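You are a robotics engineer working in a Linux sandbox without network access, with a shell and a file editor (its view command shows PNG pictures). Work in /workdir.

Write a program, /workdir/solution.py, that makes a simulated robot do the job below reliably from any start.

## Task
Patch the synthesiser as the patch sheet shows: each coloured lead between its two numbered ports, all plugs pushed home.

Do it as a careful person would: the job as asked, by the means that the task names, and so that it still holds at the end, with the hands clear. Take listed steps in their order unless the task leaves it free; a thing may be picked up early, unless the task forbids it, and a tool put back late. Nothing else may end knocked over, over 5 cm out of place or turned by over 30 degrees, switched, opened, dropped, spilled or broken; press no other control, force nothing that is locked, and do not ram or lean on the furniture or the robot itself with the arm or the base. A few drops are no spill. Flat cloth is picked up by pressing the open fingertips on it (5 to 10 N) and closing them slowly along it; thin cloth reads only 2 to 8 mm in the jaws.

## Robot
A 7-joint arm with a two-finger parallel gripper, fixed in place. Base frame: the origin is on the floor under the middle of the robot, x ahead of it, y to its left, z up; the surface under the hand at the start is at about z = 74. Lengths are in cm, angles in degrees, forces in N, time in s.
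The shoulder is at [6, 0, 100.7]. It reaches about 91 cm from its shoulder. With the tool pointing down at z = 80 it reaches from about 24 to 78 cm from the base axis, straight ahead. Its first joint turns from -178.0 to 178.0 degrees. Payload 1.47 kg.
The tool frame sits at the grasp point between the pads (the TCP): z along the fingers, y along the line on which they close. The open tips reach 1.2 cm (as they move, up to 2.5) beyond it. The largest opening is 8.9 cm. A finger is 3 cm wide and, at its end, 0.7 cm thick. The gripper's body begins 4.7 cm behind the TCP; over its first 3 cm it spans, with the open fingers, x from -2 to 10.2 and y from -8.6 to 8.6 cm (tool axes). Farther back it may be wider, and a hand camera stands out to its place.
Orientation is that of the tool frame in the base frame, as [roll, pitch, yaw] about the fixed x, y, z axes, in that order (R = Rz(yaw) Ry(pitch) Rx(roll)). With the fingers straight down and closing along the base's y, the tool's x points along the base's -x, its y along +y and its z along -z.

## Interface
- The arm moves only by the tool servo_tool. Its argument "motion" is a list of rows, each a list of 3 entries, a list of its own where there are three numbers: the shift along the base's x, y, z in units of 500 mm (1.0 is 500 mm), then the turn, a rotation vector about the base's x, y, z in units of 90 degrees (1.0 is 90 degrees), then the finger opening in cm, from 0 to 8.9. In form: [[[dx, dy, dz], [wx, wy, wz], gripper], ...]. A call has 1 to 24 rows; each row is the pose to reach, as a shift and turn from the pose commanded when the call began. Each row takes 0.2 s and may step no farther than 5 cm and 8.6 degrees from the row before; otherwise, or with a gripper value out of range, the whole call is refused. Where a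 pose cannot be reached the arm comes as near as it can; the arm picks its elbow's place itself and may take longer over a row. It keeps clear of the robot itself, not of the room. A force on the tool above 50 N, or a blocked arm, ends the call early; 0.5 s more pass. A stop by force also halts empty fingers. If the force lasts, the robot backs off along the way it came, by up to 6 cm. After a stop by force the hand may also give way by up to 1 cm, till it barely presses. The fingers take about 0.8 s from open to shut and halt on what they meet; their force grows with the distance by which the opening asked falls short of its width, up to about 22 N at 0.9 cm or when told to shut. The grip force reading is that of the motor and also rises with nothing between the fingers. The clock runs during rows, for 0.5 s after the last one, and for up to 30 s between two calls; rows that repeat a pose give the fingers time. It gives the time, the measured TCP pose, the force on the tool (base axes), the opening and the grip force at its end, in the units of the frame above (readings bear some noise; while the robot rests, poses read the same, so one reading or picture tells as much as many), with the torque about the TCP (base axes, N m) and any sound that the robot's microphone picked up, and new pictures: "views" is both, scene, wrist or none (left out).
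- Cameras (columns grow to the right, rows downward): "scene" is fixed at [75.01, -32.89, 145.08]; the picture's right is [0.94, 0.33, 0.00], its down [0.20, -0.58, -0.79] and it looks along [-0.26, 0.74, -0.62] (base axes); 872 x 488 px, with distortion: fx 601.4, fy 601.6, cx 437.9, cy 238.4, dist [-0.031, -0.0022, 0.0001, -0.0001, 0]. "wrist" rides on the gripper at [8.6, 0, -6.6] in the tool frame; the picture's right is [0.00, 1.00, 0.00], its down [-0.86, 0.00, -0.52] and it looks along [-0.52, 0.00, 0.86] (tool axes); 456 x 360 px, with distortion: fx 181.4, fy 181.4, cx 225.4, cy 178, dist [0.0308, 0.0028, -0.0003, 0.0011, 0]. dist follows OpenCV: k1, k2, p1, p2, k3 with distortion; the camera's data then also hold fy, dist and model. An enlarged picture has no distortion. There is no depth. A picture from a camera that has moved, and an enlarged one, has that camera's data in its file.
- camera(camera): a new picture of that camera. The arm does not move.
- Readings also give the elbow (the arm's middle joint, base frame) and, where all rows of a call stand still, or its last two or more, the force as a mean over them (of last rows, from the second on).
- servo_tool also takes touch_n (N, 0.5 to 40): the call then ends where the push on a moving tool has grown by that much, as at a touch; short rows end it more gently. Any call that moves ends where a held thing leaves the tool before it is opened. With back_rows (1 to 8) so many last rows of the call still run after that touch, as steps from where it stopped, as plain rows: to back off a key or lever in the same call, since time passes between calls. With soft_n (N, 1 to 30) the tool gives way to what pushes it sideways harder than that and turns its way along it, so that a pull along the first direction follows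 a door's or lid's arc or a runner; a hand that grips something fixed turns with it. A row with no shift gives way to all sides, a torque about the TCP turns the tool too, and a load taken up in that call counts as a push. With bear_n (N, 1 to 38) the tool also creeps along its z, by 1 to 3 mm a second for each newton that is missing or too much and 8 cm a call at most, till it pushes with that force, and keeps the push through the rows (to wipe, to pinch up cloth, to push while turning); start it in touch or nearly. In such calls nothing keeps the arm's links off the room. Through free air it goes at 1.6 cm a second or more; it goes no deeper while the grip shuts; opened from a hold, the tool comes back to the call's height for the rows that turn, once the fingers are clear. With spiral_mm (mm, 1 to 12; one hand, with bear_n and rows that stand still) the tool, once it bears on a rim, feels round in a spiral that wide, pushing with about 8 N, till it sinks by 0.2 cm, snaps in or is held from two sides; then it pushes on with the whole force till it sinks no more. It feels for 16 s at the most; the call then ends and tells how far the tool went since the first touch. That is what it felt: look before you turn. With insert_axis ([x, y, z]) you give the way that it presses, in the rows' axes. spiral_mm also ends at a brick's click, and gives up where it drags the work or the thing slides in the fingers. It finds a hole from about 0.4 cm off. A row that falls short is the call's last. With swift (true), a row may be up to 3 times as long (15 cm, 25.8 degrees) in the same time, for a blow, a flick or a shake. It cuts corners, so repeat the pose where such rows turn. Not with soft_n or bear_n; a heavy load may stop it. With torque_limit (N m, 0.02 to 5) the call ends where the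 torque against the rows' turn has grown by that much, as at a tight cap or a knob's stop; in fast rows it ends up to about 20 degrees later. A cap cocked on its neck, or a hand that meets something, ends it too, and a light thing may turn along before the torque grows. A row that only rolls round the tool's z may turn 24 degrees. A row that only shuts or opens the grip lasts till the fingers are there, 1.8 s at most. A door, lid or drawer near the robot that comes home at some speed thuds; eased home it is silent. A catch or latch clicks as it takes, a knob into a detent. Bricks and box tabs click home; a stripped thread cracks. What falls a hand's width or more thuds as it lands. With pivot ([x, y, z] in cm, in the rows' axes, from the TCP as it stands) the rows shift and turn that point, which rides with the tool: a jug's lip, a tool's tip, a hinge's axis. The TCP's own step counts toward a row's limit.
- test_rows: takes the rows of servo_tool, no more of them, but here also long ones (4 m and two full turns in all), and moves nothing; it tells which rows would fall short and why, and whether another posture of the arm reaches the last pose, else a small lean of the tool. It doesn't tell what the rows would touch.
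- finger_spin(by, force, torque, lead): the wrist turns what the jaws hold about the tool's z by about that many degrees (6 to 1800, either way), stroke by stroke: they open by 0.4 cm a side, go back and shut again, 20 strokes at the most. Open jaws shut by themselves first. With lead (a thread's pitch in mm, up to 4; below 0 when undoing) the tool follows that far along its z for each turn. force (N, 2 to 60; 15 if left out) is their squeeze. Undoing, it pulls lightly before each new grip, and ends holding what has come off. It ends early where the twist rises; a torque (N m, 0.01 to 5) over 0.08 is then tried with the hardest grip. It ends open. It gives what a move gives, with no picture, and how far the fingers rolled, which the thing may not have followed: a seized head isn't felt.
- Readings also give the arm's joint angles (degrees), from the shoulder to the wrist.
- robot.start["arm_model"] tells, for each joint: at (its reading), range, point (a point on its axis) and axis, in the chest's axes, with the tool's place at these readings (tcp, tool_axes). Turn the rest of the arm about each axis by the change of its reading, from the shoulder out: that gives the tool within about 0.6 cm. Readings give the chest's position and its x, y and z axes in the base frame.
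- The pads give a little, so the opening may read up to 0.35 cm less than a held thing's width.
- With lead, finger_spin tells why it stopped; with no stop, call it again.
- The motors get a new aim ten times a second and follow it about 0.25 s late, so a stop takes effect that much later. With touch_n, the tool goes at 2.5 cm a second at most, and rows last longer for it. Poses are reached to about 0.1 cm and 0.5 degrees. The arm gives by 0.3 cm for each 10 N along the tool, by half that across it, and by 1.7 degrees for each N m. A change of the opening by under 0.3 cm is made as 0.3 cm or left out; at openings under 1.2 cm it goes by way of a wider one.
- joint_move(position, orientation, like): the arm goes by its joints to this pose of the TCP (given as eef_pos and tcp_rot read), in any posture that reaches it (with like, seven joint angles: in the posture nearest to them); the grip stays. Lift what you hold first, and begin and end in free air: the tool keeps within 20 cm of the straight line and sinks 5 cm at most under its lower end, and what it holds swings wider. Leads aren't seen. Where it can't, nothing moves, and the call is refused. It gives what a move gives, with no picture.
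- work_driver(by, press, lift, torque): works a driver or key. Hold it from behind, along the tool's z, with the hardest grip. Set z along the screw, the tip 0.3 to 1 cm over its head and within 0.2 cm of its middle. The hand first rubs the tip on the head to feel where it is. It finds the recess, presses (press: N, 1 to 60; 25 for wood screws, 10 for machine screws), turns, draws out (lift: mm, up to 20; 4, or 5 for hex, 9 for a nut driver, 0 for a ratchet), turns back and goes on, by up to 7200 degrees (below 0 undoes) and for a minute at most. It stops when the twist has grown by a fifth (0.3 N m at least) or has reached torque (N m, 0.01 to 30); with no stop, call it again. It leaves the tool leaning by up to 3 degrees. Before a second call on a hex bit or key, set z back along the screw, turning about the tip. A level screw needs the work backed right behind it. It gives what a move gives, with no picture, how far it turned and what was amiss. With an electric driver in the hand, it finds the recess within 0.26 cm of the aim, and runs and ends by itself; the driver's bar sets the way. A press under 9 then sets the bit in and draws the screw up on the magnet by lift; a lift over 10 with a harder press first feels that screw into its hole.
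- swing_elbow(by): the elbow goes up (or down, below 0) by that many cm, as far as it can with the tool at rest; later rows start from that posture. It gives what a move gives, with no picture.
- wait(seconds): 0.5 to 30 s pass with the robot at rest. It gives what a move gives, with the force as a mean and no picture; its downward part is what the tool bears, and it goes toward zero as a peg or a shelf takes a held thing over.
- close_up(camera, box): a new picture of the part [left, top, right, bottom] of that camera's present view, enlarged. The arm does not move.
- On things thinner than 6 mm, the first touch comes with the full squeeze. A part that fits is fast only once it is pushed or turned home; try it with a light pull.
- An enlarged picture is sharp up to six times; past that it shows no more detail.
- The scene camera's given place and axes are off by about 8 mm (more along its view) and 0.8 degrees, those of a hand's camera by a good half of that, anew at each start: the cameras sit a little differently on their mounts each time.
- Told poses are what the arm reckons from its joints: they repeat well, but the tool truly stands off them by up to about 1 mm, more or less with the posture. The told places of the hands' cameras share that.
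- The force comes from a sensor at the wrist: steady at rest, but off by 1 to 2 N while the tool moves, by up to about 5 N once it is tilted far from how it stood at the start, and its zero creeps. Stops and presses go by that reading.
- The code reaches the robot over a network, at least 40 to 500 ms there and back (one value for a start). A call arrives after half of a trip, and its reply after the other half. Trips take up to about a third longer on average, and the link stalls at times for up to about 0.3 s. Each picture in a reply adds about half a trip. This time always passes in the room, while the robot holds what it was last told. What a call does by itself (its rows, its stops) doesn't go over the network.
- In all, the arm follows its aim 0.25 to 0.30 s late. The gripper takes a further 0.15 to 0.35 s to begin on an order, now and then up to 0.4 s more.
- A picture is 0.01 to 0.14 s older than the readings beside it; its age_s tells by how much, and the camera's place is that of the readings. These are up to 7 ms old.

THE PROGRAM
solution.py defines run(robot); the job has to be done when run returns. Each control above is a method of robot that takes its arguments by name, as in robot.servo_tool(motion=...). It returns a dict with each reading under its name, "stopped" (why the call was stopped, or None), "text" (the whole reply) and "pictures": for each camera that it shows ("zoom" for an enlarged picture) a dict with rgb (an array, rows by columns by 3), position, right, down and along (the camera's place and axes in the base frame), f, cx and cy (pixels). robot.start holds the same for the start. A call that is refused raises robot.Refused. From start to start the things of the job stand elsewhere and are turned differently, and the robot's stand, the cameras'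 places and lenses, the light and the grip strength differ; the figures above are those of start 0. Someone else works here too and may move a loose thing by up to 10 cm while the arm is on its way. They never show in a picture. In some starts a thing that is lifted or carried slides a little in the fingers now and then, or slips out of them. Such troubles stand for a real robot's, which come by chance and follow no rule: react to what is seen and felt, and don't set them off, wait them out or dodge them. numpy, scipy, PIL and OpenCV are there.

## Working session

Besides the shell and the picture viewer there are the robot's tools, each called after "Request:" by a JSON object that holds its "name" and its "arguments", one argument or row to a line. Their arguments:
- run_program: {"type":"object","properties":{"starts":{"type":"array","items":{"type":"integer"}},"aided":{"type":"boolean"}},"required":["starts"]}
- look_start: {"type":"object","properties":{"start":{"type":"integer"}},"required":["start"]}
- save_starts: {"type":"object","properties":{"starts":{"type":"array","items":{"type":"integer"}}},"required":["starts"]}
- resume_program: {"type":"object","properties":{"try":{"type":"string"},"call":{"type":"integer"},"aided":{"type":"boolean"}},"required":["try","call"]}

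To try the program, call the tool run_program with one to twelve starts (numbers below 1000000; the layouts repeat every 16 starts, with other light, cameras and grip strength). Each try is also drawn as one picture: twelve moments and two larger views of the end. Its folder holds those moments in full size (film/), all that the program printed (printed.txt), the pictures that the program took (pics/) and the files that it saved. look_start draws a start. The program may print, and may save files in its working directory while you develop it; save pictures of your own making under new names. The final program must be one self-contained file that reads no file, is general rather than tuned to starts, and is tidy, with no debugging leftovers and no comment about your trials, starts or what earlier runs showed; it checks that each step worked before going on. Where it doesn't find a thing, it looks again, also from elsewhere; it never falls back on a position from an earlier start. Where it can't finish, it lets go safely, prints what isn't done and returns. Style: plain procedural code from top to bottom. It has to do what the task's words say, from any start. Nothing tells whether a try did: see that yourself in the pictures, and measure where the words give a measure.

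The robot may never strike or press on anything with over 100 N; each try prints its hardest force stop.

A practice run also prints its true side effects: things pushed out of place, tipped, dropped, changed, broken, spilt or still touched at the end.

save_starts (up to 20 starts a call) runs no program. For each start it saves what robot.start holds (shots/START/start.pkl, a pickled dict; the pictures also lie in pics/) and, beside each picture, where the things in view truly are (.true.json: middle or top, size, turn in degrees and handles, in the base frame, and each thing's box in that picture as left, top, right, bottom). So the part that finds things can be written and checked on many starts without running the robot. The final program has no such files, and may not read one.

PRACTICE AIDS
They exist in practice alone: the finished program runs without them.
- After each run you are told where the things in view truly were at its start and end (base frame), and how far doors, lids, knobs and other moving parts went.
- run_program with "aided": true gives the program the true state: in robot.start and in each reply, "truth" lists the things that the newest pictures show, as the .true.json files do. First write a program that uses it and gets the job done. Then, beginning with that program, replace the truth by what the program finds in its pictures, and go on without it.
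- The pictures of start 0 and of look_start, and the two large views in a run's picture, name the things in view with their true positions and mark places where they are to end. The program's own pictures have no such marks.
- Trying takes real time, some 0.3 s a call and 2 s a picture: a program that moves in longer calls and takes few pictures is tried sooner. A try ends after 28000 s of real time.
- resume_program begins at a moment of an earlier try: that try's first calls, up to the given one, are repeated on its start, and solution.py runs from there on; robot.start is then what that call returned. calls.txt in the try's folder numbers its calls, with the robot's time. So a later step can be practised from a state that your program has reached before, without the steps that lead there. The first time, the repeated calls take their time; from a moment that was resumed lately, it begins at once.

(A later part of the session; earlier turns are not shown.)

View /workdir/v/w.png

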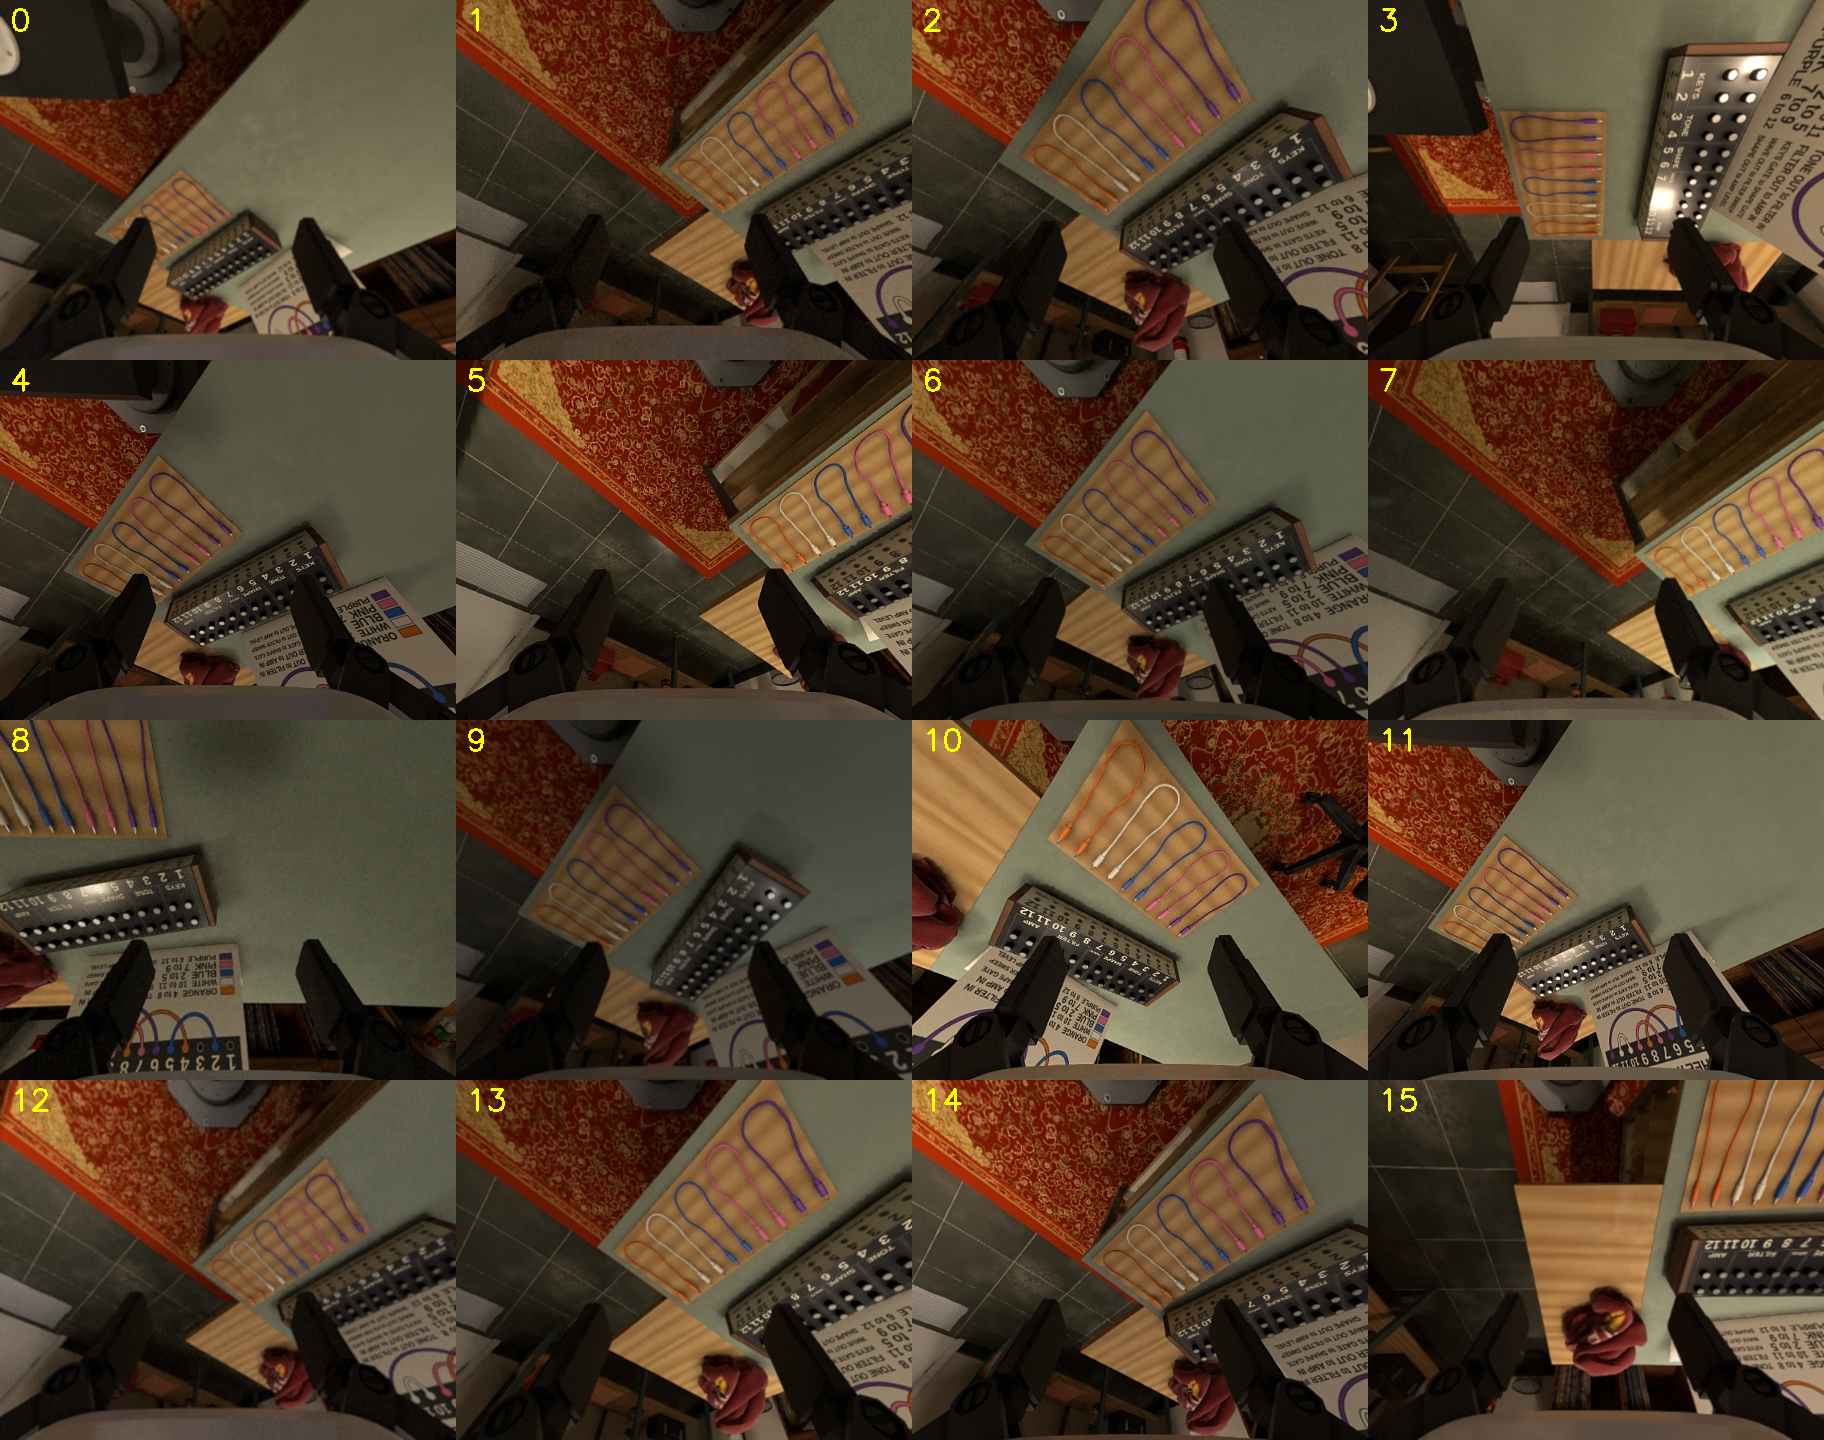

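```bash
cd /workdir; cat > solution.py <<'EOF'
import numpy as np, pickle, time
from scipy.spatial.transform import Rotation as Rot

def tool_rot(heading, tilt=0.0):
    return Rot.from_euler('z', heading, degrees=True) * Rot.from_euler('y', -tilt, degrees=True) * Rot.from_matrix(np.diag([-1.,1,-1]))

def run(robot):
    st = robot.start
    print([ (t['name']) for t in st['truth']] if isinstance(st['truth'],list) else st['truth'].keys())
    log=[]
    cur=[st]
    def move(p, R, grip, **kw):
        p0=np.array(cur[0]['eef_pos']); R0=Rot.from_euler('xyz',cur[0]['tcp_rot'],degrees=True)
        d=np.array(p)-p0; w=(R*R0.inv()).as_rotvec(degrees=True)
        n=int(max(np.linalg.norm(d)/4,np.linalg.norm(w)/7,1))+1
        rows=[[list(d*k/n/50),list(w*k/n/90),grip] for k in range(1,n+1)]
        print(robot.test_rows(motion=rows)['text'])
        r=robot.servo_tool(motion=rows,**kw); cur[0]=r
        print(r['text']); print(r.keys())
        log.append(r)
        return r
    th=st['truth'] if isinstance(st['truth'],list) else st['truth']['things']
    pl=np.array([t['centre'] for t in th if 'plug' in t['name']])
    c=pl.mean(0)
    v=pl[0]-pl[-1]
    h=np.degrees(np.arctan2(v[1],v[0]))+90
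    f=np.array([np.cos(np.radians(h)),np.sin(np.radians(h)),0])
    r=move(c+[0,0,20]-3*f,tool_rot(h),8.9,views='both')
    print([t for t in r['truth'] if 'plug' not in t['name'] and 'lead' not in t['name']])
    r=move(c+[0,0,8]+2*f,tool_rot(h),8.9,views='both')
    print([t for t in r['truth'] if 'plug' not in t['name'] and 'lead' not in t['name']])
    t0=time.time()
    for box in ([150,120,302,240],[150,170,302,290],[190,200,266,260],[190,140,266,200],[0,0,456,360]):
        z=robot.close_up(camera='wrist',box=box); log.append(z)
        print(z['text'],{k:(v if k!='rgb' else v.shape) for k,v in z['pictures']['zoom'].items()})
    z=robot.close_up(camera='scene',box=[480,40,800,320]); log.append(z)
    print(z['text'],{k:(v if k!='rgb' else v.shape) for k,v in z['pictures']['zoom'].items()})
    r=move(c+[0,0,3]+2*f,tool_rot(h),2.0,views='both')
    for box in ([150,170,302,290],[190,200,266,260]):
        z=robot.close_up(camera='wrist',box=box); log.append(z)
    pickle.dump(log,open('log.pkl','wb'))
EOF
```

```text
(no output)
```

Request:
{"name": "run_program", "arguments": {
  "starts": [0],
  "aided": true
}}

```text
start 0: the program ran to its end; ended at 11 s after 14 calls; force stops 0; side effects: sy blue lead b is still touched; picture: runs/002_start0/film.png
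truly, at the start (base frame, cm): orange synth lead middle [61.2, 13.5, 74.7]; orange synth plug middle [70.2, 18.9, 74.9], turned 131.0 degrees; orange synth plug middle [67.8, 21.7, 74.9], turned 131.0 degrees; white synth lead middle [56.3, 19.0, 74.7]; white synth plug middle [65.3, 24.4, 74.9], turned 131.0 degrees; white synth plug middle [62.9, 27.2, 74.9], turned 131.0 degrees; blue synth lead middle [51.4, 24.6, 74.7]; blue synth plug middle [60.5, 30.0, 74.9], turned 131.0 degrees; blue synth plug middle [58.0, 32.8, 74.9], turned 131.0 degrees; pink synth lead middle [46.5, 30.2, 74.7]; pink synth plug middle [55.6, 35.6, 74.9], turned 131.0 degrees; pink synth plug middle [53.2, 38.4, 74.9], turned 131.0 degrees; purple synth lead middle [41.7, 35.8, 74.7]; purple synth plug middle [50.7, 41.2, 74.9], turned 131.0 degrees; purple synth plug middle [48.3, 44.0, 74.9], turned 131.0 degrees
truly, at the end (base frame, cm): orange synth lead middle [61.2, 13.5, 74.7]; orange synth plug middle [70.2, 18.9, 74.9], turned 131.0 degrees; orange synth plug middle [67.8, 21.7, 74.9], turned 131.0 degrees; white synth lead middle [56.3, 19.0, 74.7]; white synth plug middle [65.3, 24.4, 74.9], turned 131.0 degrees; white synth plug middle [62.9, 27.2, 75.0], turned 131.0 degrees; blue synth lead middle [51.4, 24.7, 74.7]; blue synth plug middle [60.4, 30.2, 74.9], turned 131.0 degrees; blue synth plug middle [58.2, 32.6, 74.9], turned 130.0 degrees; pink synth lead middle [46.5, 30.2, 74.7]; pink synth plug middle [55.6, 35.6, 75.0], turned 131.0 degrees; pink synth plug middle [53.2, 38.4, 74.9], turned 131.0 degrees; purple synth lead middle [41.7, 35.8, 74.7]; purple synth plug middle [50.7, 41.2, 74.9], turned 131.0 degrees; purple synth plug middle [48.3, 44.0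, 74.9], turned 131.0 degrees; lead board middle [53.4, 26.4, 74.2], turned 131.0 degrees
 of", 'chest position', 'chest axes', 'truth', 'pictures'])
[]
3.01 times; it has an f, cx and cy of its own {'position': array([54.23, 27.01, 89.55]), 'right': array([-0.6581,  0.7529,  0.0011]), 'down': array([0.6451, 0.5631, 0.5164]), 'along': array([ 0.3882,  0.3406, -0.8564]), 'f': 545.7, 'cx': 226.5, 'cy': 173.7, 'age_s': 0.096, 'rgb': (360, 456, 3)}
3.02 times; it has an f, cx and cy of its own {'position': array([54.23, 27.01, 89.55]), 'right': array([-0.6582,  0.7529,  0.001 ]), 'down': array([0.645 , 0.5632, 0.5164]), 'along': array([ 0.3882,  0.3406, -0.8564]), 'f': 547.2, 'cx': 226.4, 'cy': 24.7, 'age_s': 0.084, 'rgb': (360, 456, 3)}
6.01 times; it has an f, cx and cy of its own {'position': array([54.23, 27.01, 89.55]), 'right': array([-0.6582,  0.7529,  0.001 ]), 'down': array([0.645 , 0.5632, 0.5165]), 'along': array([ 0.3882,  0.3406, -0.8563]), 'f': 1090.4, 'cx': 212.3, 'cy': -131.3, 'age_s': 0.095, 'rgb': (360, 456, 3)}
6.00 times; it has an f, cx and cy of its own {'position': array([54.23, 27.01, 89.56]), 'right': array([-0.6582,  0.7529,  0.001 ]), 'down': array([0.645 , 0.5631, 0.5165]), 'along': array([ 0.3883,  0.3406, -0.8563]), 'f': 1088.5, 'cx': 212.4, 'cy': 227.7, 'age_s': 0.073, 'rgb': (360, 456, 3)}
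1.03 times; it has an f, cx and cy of its own {'position': array([54.23, 27.01, 89.55]), 'right': array([-0.6582,  0.7529,  0.001 ]), 'down': array([0.645 , 0.5631, 0.5165]), 'along': array([ 0.3883,  0.3406, -0.8563]), 'f': 186.8, 'cx': 226.4, 'cy': 177.7, 'age_s': 0.084, 'rgb': (360, 456, 3)}
1.71 times; it has an f, cx and cy of its own {'position': array([ 75.01, -32.89, 145.08]), 'right': array([0.9447, 0.3279, 0.    ]), 'down': array([ 0.2026, -0.5836, -0.7863]), 'along': array([-0.2578,  0.7429, -0.6178]), 'f': 1031.3, 'cx': 84.9, 'cy': 345.6, 'age_s': 0.081, 'rgb': (487, 872, 3)}
every row is in reach
clock: 10.1
eef_pos: [60.74, 32.74, 78.03]
tcp_rot: [-180.0, 0.0, -139.0]
force: [0.3, 0.4, 2.6]
torque: [-0.06, 0.05, 0.0]
grip_width: 1.99
grasp_force: 0.1
joint angles: [3.0, 53.1, 39.7, 81.2, -36.6, 58.9, -170.5]
elbow: [31.69, 4.69, 115.1]
joints allow a turn about the tool's z of: [360.0, -10.0]
chest position: [0.0, 0.0, 100.7]
chest axes: [[1.0, 0.0, 0.0], [0.0, 1.0, 0.0], [0.0, 0.0, 1.0]]
dict_keys(['stopped', 'text', 'clock', 'eef_pos', 'tcp_rot', 'force', 'torque', 'grip_width', 'grasp_force', 'joint angles', 'elbow', "joints allow a turn about the tool's z of", 'chest position', 'chest axes', 'truth', 'pictures'])
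```

```bash
cd /workdir; ls runs/002_start0 runs/002_start0/pics; head -40 runs/002_start0/printed.txt; cat runs/002_start0/calls.txt; python3 -c "
import pickle, numpy as np, cv2
from PIL import Image
L=pickle.load(open('runs/002_start0/log.pkl','rb'))
ims=[]
for r in L:
    for k,p in r['pictures'].items():
        if p['rgb'].shape[0]==360: ims.append(p['rgb'][::-1,::-1])
        elif k=='zoom': Image.fromarray(p['rgb']).save('v/sheet.png')
while len(ims)%4: ims.append(ims[0]*0)
Image.fromarray(np.vstack([np.hstack(ims[4*k:4*k+4]) for k in range(len(ims)//4)])).save(f'v/w.png')
"
```

```text
runs/002_start0:
calls.txt
film
film.png
log.pkl
pics
printed.txt
solution.py

runs/002_start0/pics:
000_scene.json
000_scene.png
000_wrist.json
000_wrist.png
002_scene.json
002_scene.png
002_wrist.json
002_wrist.png
004_scene.json
004_scene.png
004_wrist.json
004_wrist.png
005_zoom.json
005_zoom.png
006_zoom.json
006_zoom.png
007_zoom.json
007_zoom.png
008_zoom.json
008_zoom.png
009_zoom.json
009_zoom.png
010_zoom.json
010_zoom.png
012_scene.json
012_scene.png
012_wrist.json
012_wrist.png
013_zoom.json
013_zoom.png
014_zoom.json
014_zoom.png
['orange synth lead', 'orange synth plug', 'orange synth plug', 'white synth lead', 'white synth plug', 'white synth plug', 'blue synth lead', 'blue synth plug', 'blue synth plug', 'pink synth lead', 'pink synth plug', 'pink synth plug', 'purple synth lead', 'purple synth plug', 'purple synth plug']
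every row is in reach
clock: 3.4
eef_pos: [57.09, 29.33, 94.94]
tcp_rot: [180.0, -0.1, -139.0]
force: [0.6, -0.2, -0.3]
torque: [0.01, 0.09, 0.0]
grip_width: 8.88
grasp_force: 0.0
joint angles: [-7.8, 32.8, 50.0, 87.2, -25.8, 72.2, -175.4]
elbow: [25.1, 1.37, 123.49]
joints allow a turn about the tool's z of: [360.0, -10.0]
chest position: [0.01, -0.01, 100.7]
chest axes: [[1.0, -0.0002, -0.0001], [0.0002, 1.0, 0.0001], [0.0001, -0.0001, 1.0]]
dict_keys(['stopped', 'text', 'clock', 'eef_pos', 'tcp_rot', 'force', 'torque', 'grip_width', 'grasp_force', 'joint angles', 'elbow', "joints allow a turn about the tool's z of", 'chest position', 'chest axes', 'truth', 'pictures'])
[]
every row is in reach
clock: 6.1
eef_pos: [60.77, 32.78, 82.97]
tcp_rot: [-180.0, 0.0, -138.9]
force: [0.5, 0.0, 0.0]
torque: [-0.01, 0.08, -0.01]
grip_width: 8.88
grasp_force: 0.1
joint angles: [2.1, 49.2, 42.0, 79.8, -34.3, 64.1, -171.9]
elbow: [30.62, 4.4, 116.91]
joints allow a turn about the tool's z of: [360.0, -10.0]
chest position: [0.0, 0.0, 100.7]
chest axes: [[1.0, 0.0, 0.0], [0.0, 1.0, 0.0], [0.0, 0.0, 1.0]]
dict_keys(['stopped', 'text', 'clock', 'eef_pos', 'tcp_rot', 'force', 'torque', 'grip_width', 'grasp_force', 'joint angles', 'elbow', "joints allow a turn about the tool's z of", 'chest position', 'chest axes', 'truth', 'pictures'])
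[]
3.01 times; it has an f, cx and cy of its own {'position': array([54.23, 27.01, 89.55]), 'right': array([-0.6581,  0.7529,  0.0011]), 'down': array([0.6451, 0.5631, 0.5164]), 'along': array([ 0.3882,  0.3406, -0.8564]), 'f': 545.7, 'cx': 226.5, 'cy': 173.7, 'age_s': 0.096, 'rgb': (360, 456, 3)}
3.02 times; it has an f, cx and cy of its own {'position': array([54.23, 27.01, 89.55]), 'right': array([-0.6582,  0.7529,  0.001 ]), 'down': array([0.645 , 0.5632, 0.5164]), 'along': array([ 0.3882,  0.3406, -0.8564]), 'f': 547.2, 'cx': 226.4, 'cy': 24.7, 'age_s': 0.084, 'rgb': (360, 456, 3)}
6.01 times; it has an f, cx and cy of its own {'position': array([54.23, 27.01, 89.55]), 'right': array([-0.6582,  0.7529,  0.001 ]), 'down': array([0.645 , 0.5632, 0.5165]), 'along': array([ 0.3882,  0.3406, -0.8563]), 'f': 1090.4, 'cx': 212.3, 'cy': -131.3, 'age_s': 0.095, 'rgb': (360, 456, 3)}
6.00 times; it has an f, cx and cy of its own {'position': array([54.23, 27.01, 89.56]), 'right': array([-0.6582,  0.7529,  0.001 ]), 'down': array([0.645 , 0.5631, 0.5165]), 'along': array([ 0.3883,  0.3406, -0.8563]), 'f': 1088.5, 'cx': 212.4, 'cy': 227.7, 'age_s': 0.073, 'rgb': (360, 456, 3)}
1.03 times; it has an f, cx and cy of its own {'position': array([54.23, 27.01, 89.55]), 'right': array([-0.6582,  0.7529,  0.001 ]), 'down': array([0.645 , 0.5631, 0.5165]), 'along': array([ 0.3883,  0.3406, -0.8563]), 'f': 186.8, 'cx': 226.4, 'cy': 177.7, 'age_s': 0.084, 'rgb': (360, 456, 3)}
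1.71 times; it has an f, cx and cy of its own {'position': array([ 75.01, -32.89, 145.08]), 'right': array([0.9447, 0.3279, 0.    ]), 'down': array([ 0.2026, -0.5836, -0.7863]), 'along': array([-0.2578,  0.7429, -0.6178]), 'f': 1031.3, 'cx': 84.9, 'cy': 345.6, 'age_s': 0.081, 'rgb': (487, 872, 3)}
every row is in reach
clock: 10.1
eef_pos: [60.74, 32.74, 78.03]
1 0.1 s test_rows
2 3.4 s servo_tool
3 3.8 s test_rows
4 6.1 s servo_tool
5 6.5 s close_up
6 6.9 s close_up
7 7.2 s close_up
8 7.5 s close_up
9 7.8 s close_up
10 8.1 s close_up
11 8.4 s test_rows
12 10.1 s servo_tool
13 10.6 s close_up
14 10.9 s close_up
```

View /workdir/v/w.png

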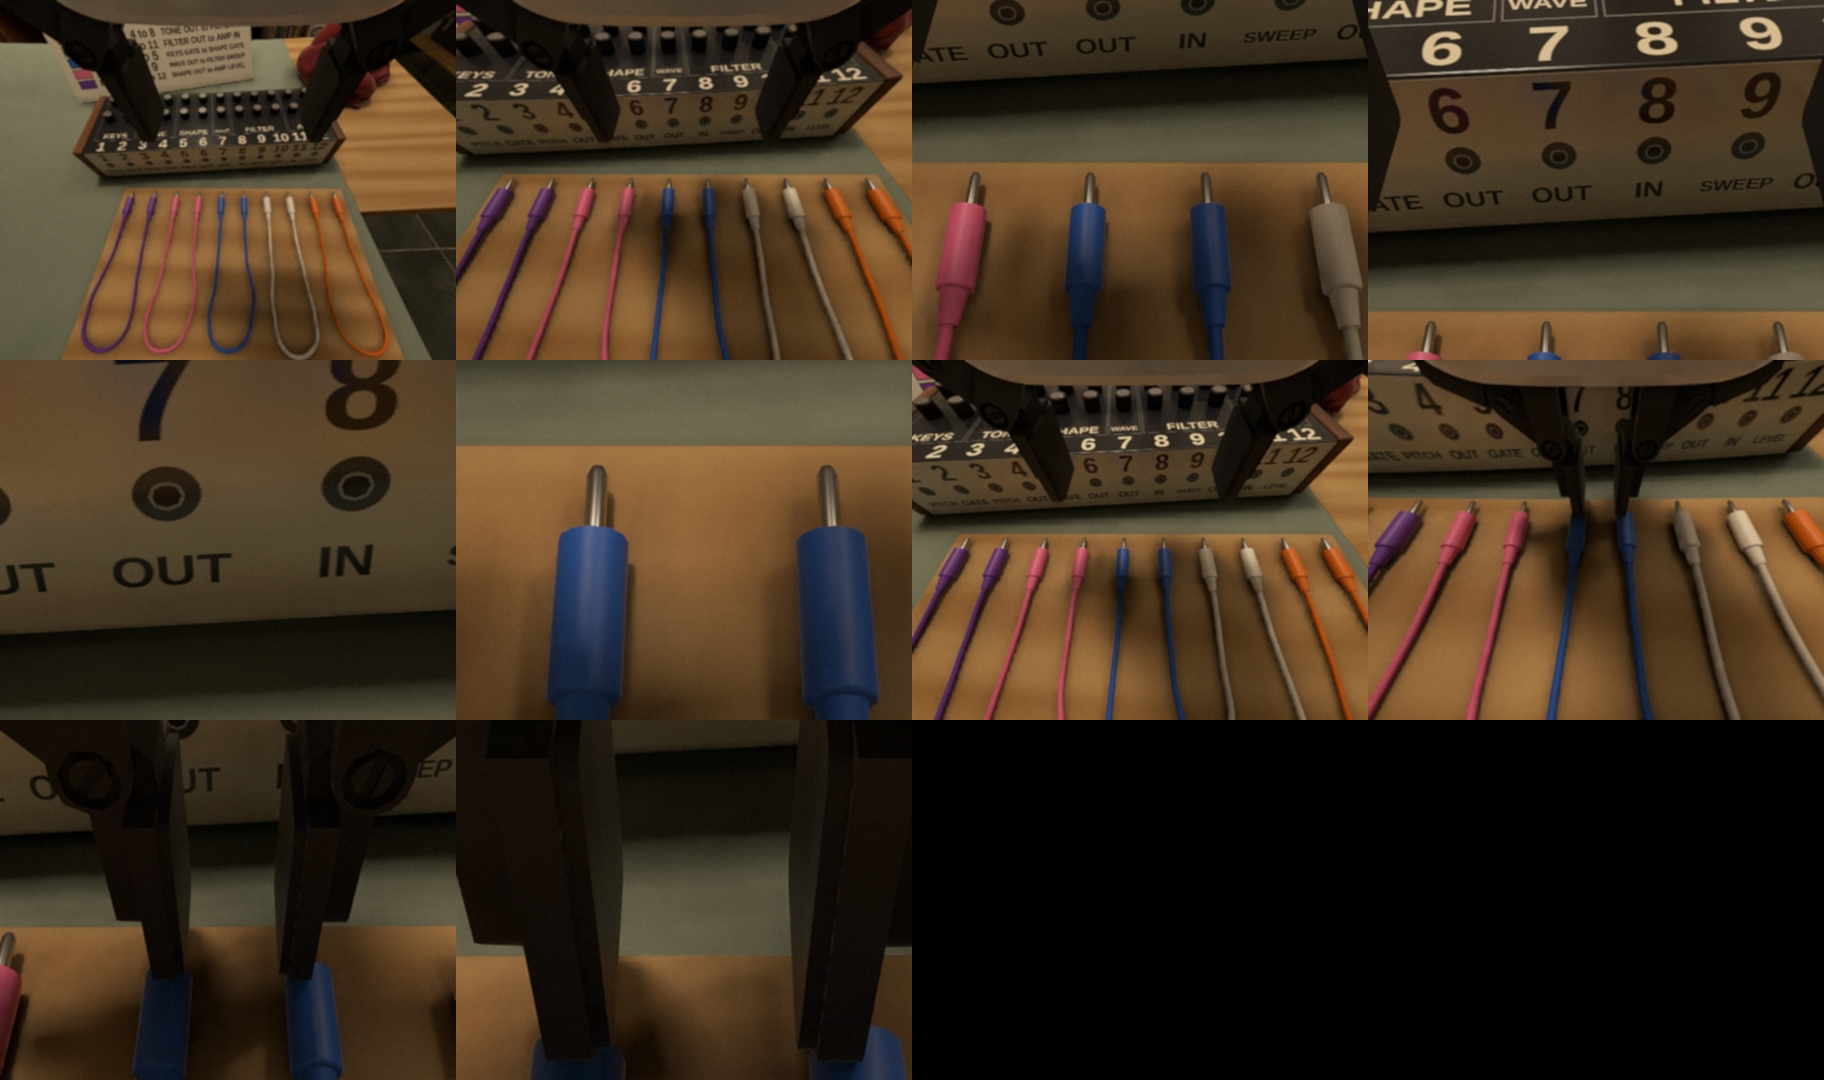

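View /workdir/runs/002_start0/film.png

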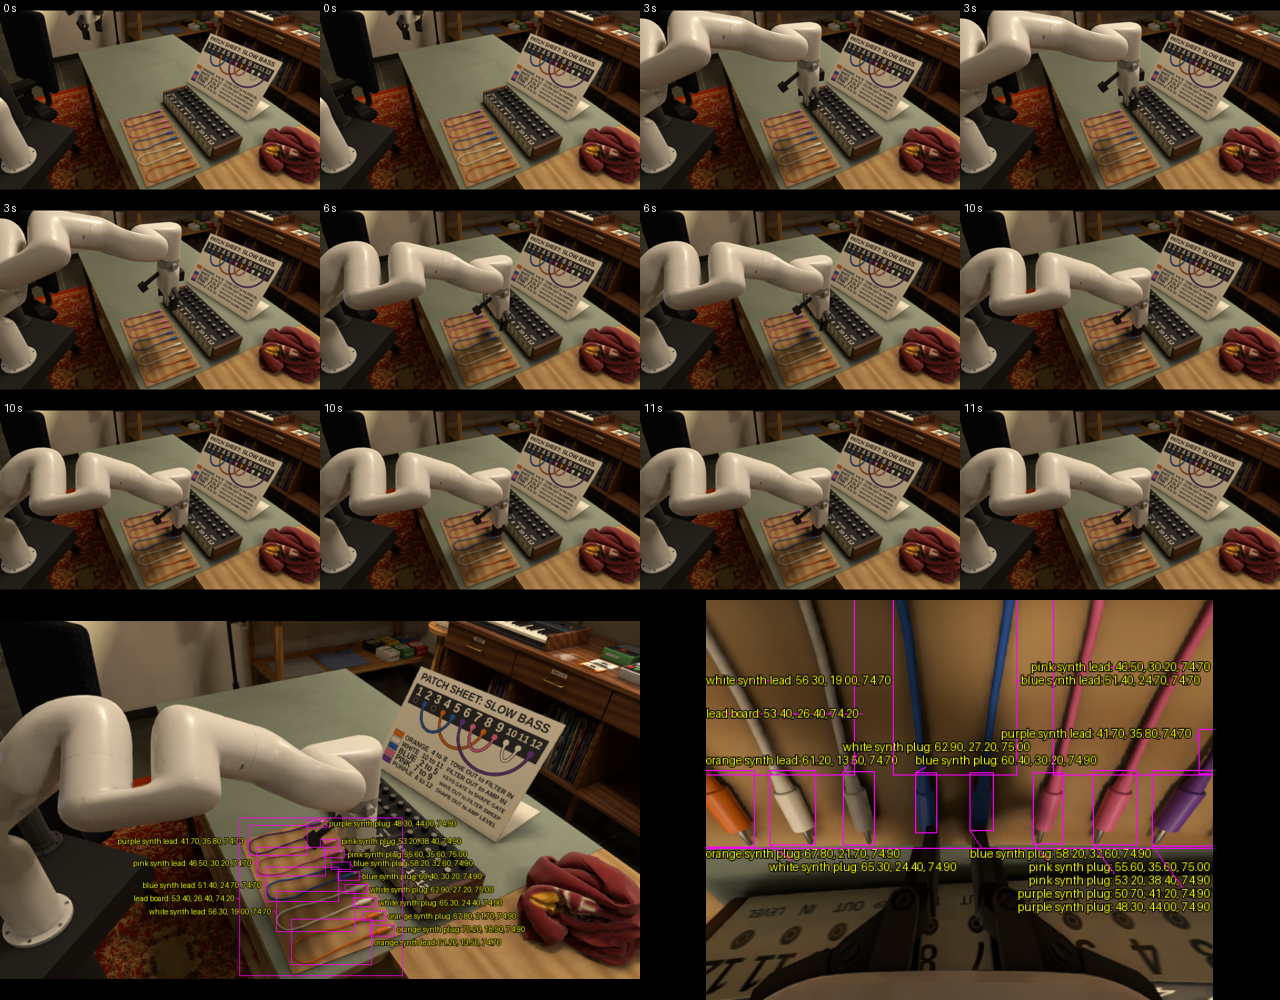

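```bash
cd /workdir; cat > dev.py <<'EOF'
import pickle, json, numpy as np, cv2
from PIL import Image
from scipy.spatial.transform import Rotation as Rot
def axes(p): return np.array([p['right'],p['down'],p['along']],float)
def proj(p,X):
    X=np.asarray(X,float)
    q=(X-np.asarray(p['position']))@axes(p).T
    x=q[...,0]/q[...,2]; y=q[...,1]/q[...,2]
    if p.get('dist') is not None:
        k1,k2,p1,p2,k3=p['dist']; r2=x*x+y*y
        s=1+r2*(k1+r2*(k2+r2*k3))
        x,y=x*s+2*p1*x*y+p2*(r2+2*x*x), y*s+p1*(r2+2*y*y)+2*p2*x*y
    return np.stack([p['cx']+p['f']*x,p['cy']+p.get('fy',p['f'])*y],-1)
def ray(p,uv):
    uv=np.asarray(uv,float).reshape(-1,1,2)
    K=np.array([[p['f'],0,p['cx']],[0,p.get('fy',p['f']),p['cy']],[0,0,1]])
    n=cv2.undistortPoints(uv,K,np.asarray(p['dist'],float) if p.get('dist') is not None else None).reshape(-1,2)
    d=np.c_[n,np.ones(len(n))]@axes(p)
    return d/np.linalg.norm(d,axis=1,keepdims=True)
def tri(ps,uvs):
    A=np.zeros((3,3));b=np.zeros(3)
    for p,uv in zip(ps,uvs):
        d=ray(p,uv)[0]; M=np.eye(3)-np.outer(d,d); A+=M;b+=M@p['position']
    return np.linalg.solve(A,b)
def onz(p,uv,z):
    d=ray(p,uv); return np.asarray(p['position'])+d*((z-p['position'][2])/d[:,2])[:,None]
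def load(path):
    p=json.load(open(path+'.json')); p={k:(np.array(v) if isinstance(v,list) else v) for k,v in p.items()}
    p['rgb']=np.array(Image.open(path+'.png').convert('RGB')); return p
def sheet(ims,cols,name='v/w.png',flip=False,scale=1):
    ims=[np.ascontiguousarray(i[::-1,::-1] if flip else i) for i in ims]
    ims=[cv2.cvtColor(i,cv2.COLOR_GRAY2RGB) if i.ndim==2 else i for i in ims]
    h=max(i.shape[0] for i in ims); w=max(i.shape[1] for i in ims)
    rows=-(-len(ims)//cols); out=np.zeros((rows*h,cols*w,3),np.uint8)
    for k,i in enumerate(ims): out[k//cols*h:k//cols*h+i.shape[0],k%cols*w:k%cols*w+i.shape[1]]=i
    if scale!=1: out=cv2.resize(out,None,fx=scale,fy=scale,interpolation=cv2.INTER_AREA if scale<1 else cv2.INTER_CUBIC)
    Image.fromarray(out).save(name)
EOF
python3 -c "
from dev import *
P=lambda n: load('runs/002_start0/pics/'+n)
a=P('002_wrist'); z=P('006_zoom'); z6=P('007_zoom'); c=P('012_wrist')
F=lambda u,v:(455-u,359-v)
for k,(ua,uz) in enumerate([((201,162),(1463-1368,160)),((221,161),(1559-1368,155)),((240,161),(1654-1368,150)),((260,160),(1748-1368,146))]):
    print(tri([a,z],[F(*ua),F(*uz)]))
print(tri([z6,c],[F(167,494-360),F(1580-1368,428-360)]))
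print(tri([z6,c],[F(356,485-360),F(1623-1368,426-360)]))
p=P('008_zoom')
for uv,zz in [((598-456,465-360),75.05),((594-456,527-360),75.5),((587-456,688-360),75.5),((557-456,550-360),74.95),((629-456,550-360),74.95),((588-456,500-360),74.95),((608-456,500-360),74.95)]:
    print(onz(p,F(*uv),zz))
sheet([a['rgb']],1,flip=True,scale=3)
"
```

```text
[60.90193221 38.33900771 78.500976  ]
[62.5980211  35.80817015 79.11920439]
[64.17731838 33.54417351 79.52737236]
[66.85632803 31.86525392 78.76322371]
[64.08772093 37.31594847 77.28429757]
[66.24809016 35.02962688 77.35840694]
[[60.12964756 34.29810528 75.05      ]]
[[59.12354887 33.3622395  75.5       ]]
[[57.25454781 31.68963104 75.5       ]]
[[58.65739635 33.75580988 74.95      ]]
[[59.3765404  32.93231375 74.95      ]]
[[59.60081404 34.01673784 74.95      ]]
[[59.80606936 33.78167011 74.95      ]]
```

View /workdir/v/sheet.png

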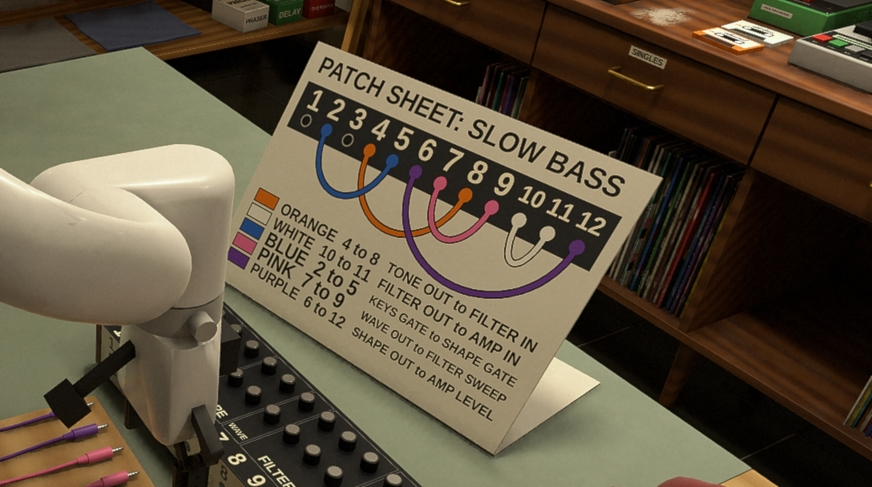

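```bash
cd /workdir; cat > solution.py <<'EOF'
import numpy as np, pickle, time
from scipy.spatial.transform import Rotation as Rot

def tool_rot(heading, tilt=0.0, roll=0.0):
    return Rot.from_euler('ZXY', [heading, roll, -tilt], degrees=True) * Rot.from_matrix(np.diag([-1.,1,-1]))

def run(robot):
    st = robot.start
    log=[]
    cur=[st]
    def move(p, R, grip, **kw):
        p0=np.array(cur[0]['eef_pos']); R0=Rot.from_euler('xyz',cur[0]['tcp_rot'],degrees=True)
        d=np.array(p)-p0; w=(R*R0.inv()).as_rotvec(degrees=True)
        n=int(max(np.linalg.norm(d)/4,np.linalg.norm(w)/7,1))+1
        rows=[[list(d*k/n/50),list(w*k/n/90),grip] for k in range(1,n+1)]
        r=robot.servo_tool(motion=rows,**kw); cur[0]=r
        print(r['stopped'],r['clock'],np.round(np.array(r['eef_pos'])-p,2),r['joint angles'])
        log.append(r)
        return r
    th=st['truth']
    pl=np.array([t['centre'] for t in th if 'plug' in t['name']])
    c=pl.mean(0)
    v=pl[0]-pl[-1]
    h=np.degrees(np.arctan2(v[1],v[0]))+90
    f=np.array([np.cos(np.radians(h)),np.sin(np.radians(h)),0]); l=np.array([-f[1],f[0],0])
    az=np.degrees(np.arctan2(c[1],c[0]-6))
    s=-1 if az>h else 1
    r=robot.joint_move(position=list(c+[0,0,24]-3*f),orientation=list(tool_rot(h,45).as_euler('xyz',degrees=True)),like=[az,10,0,100,0,30,170*s])
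    print(az,h,r['text']); cur[0]=r
    def zoom(box):
        log.append(robot.close_up(camera='wrist',box=box))
    move(c+[0,0,24]-3*f,tool_rot(h,55),8.9,views='wrist')
    zoom([114,60,342,240])
    move(c+[0,0,15]-3*f,tool_rot(h,25),8.9,views='wrist')
    zoom([50,60,240,210]); zoom([216,60,406,210])
    move(c+[0,0,16]-3*f,tool_rot(h,0),8.9,views='wrist')
    move(c+[0,0,12]-2*f+s*8*l,tool_rot(h+s*10,20,-s*15),8.9,views='wrist')
    move(c+[0,0,12]-2*f-s*4*l,tool_rot(h+s*35,20,s*10),8.9,views='wrist')
    move(c+[0,0,8]+1*f,tool_rot(h,10),8.9,views='wrist')
    pickle.dump(log,open('log.pkl','wb'))
EOF
```

```text
(no output)
```

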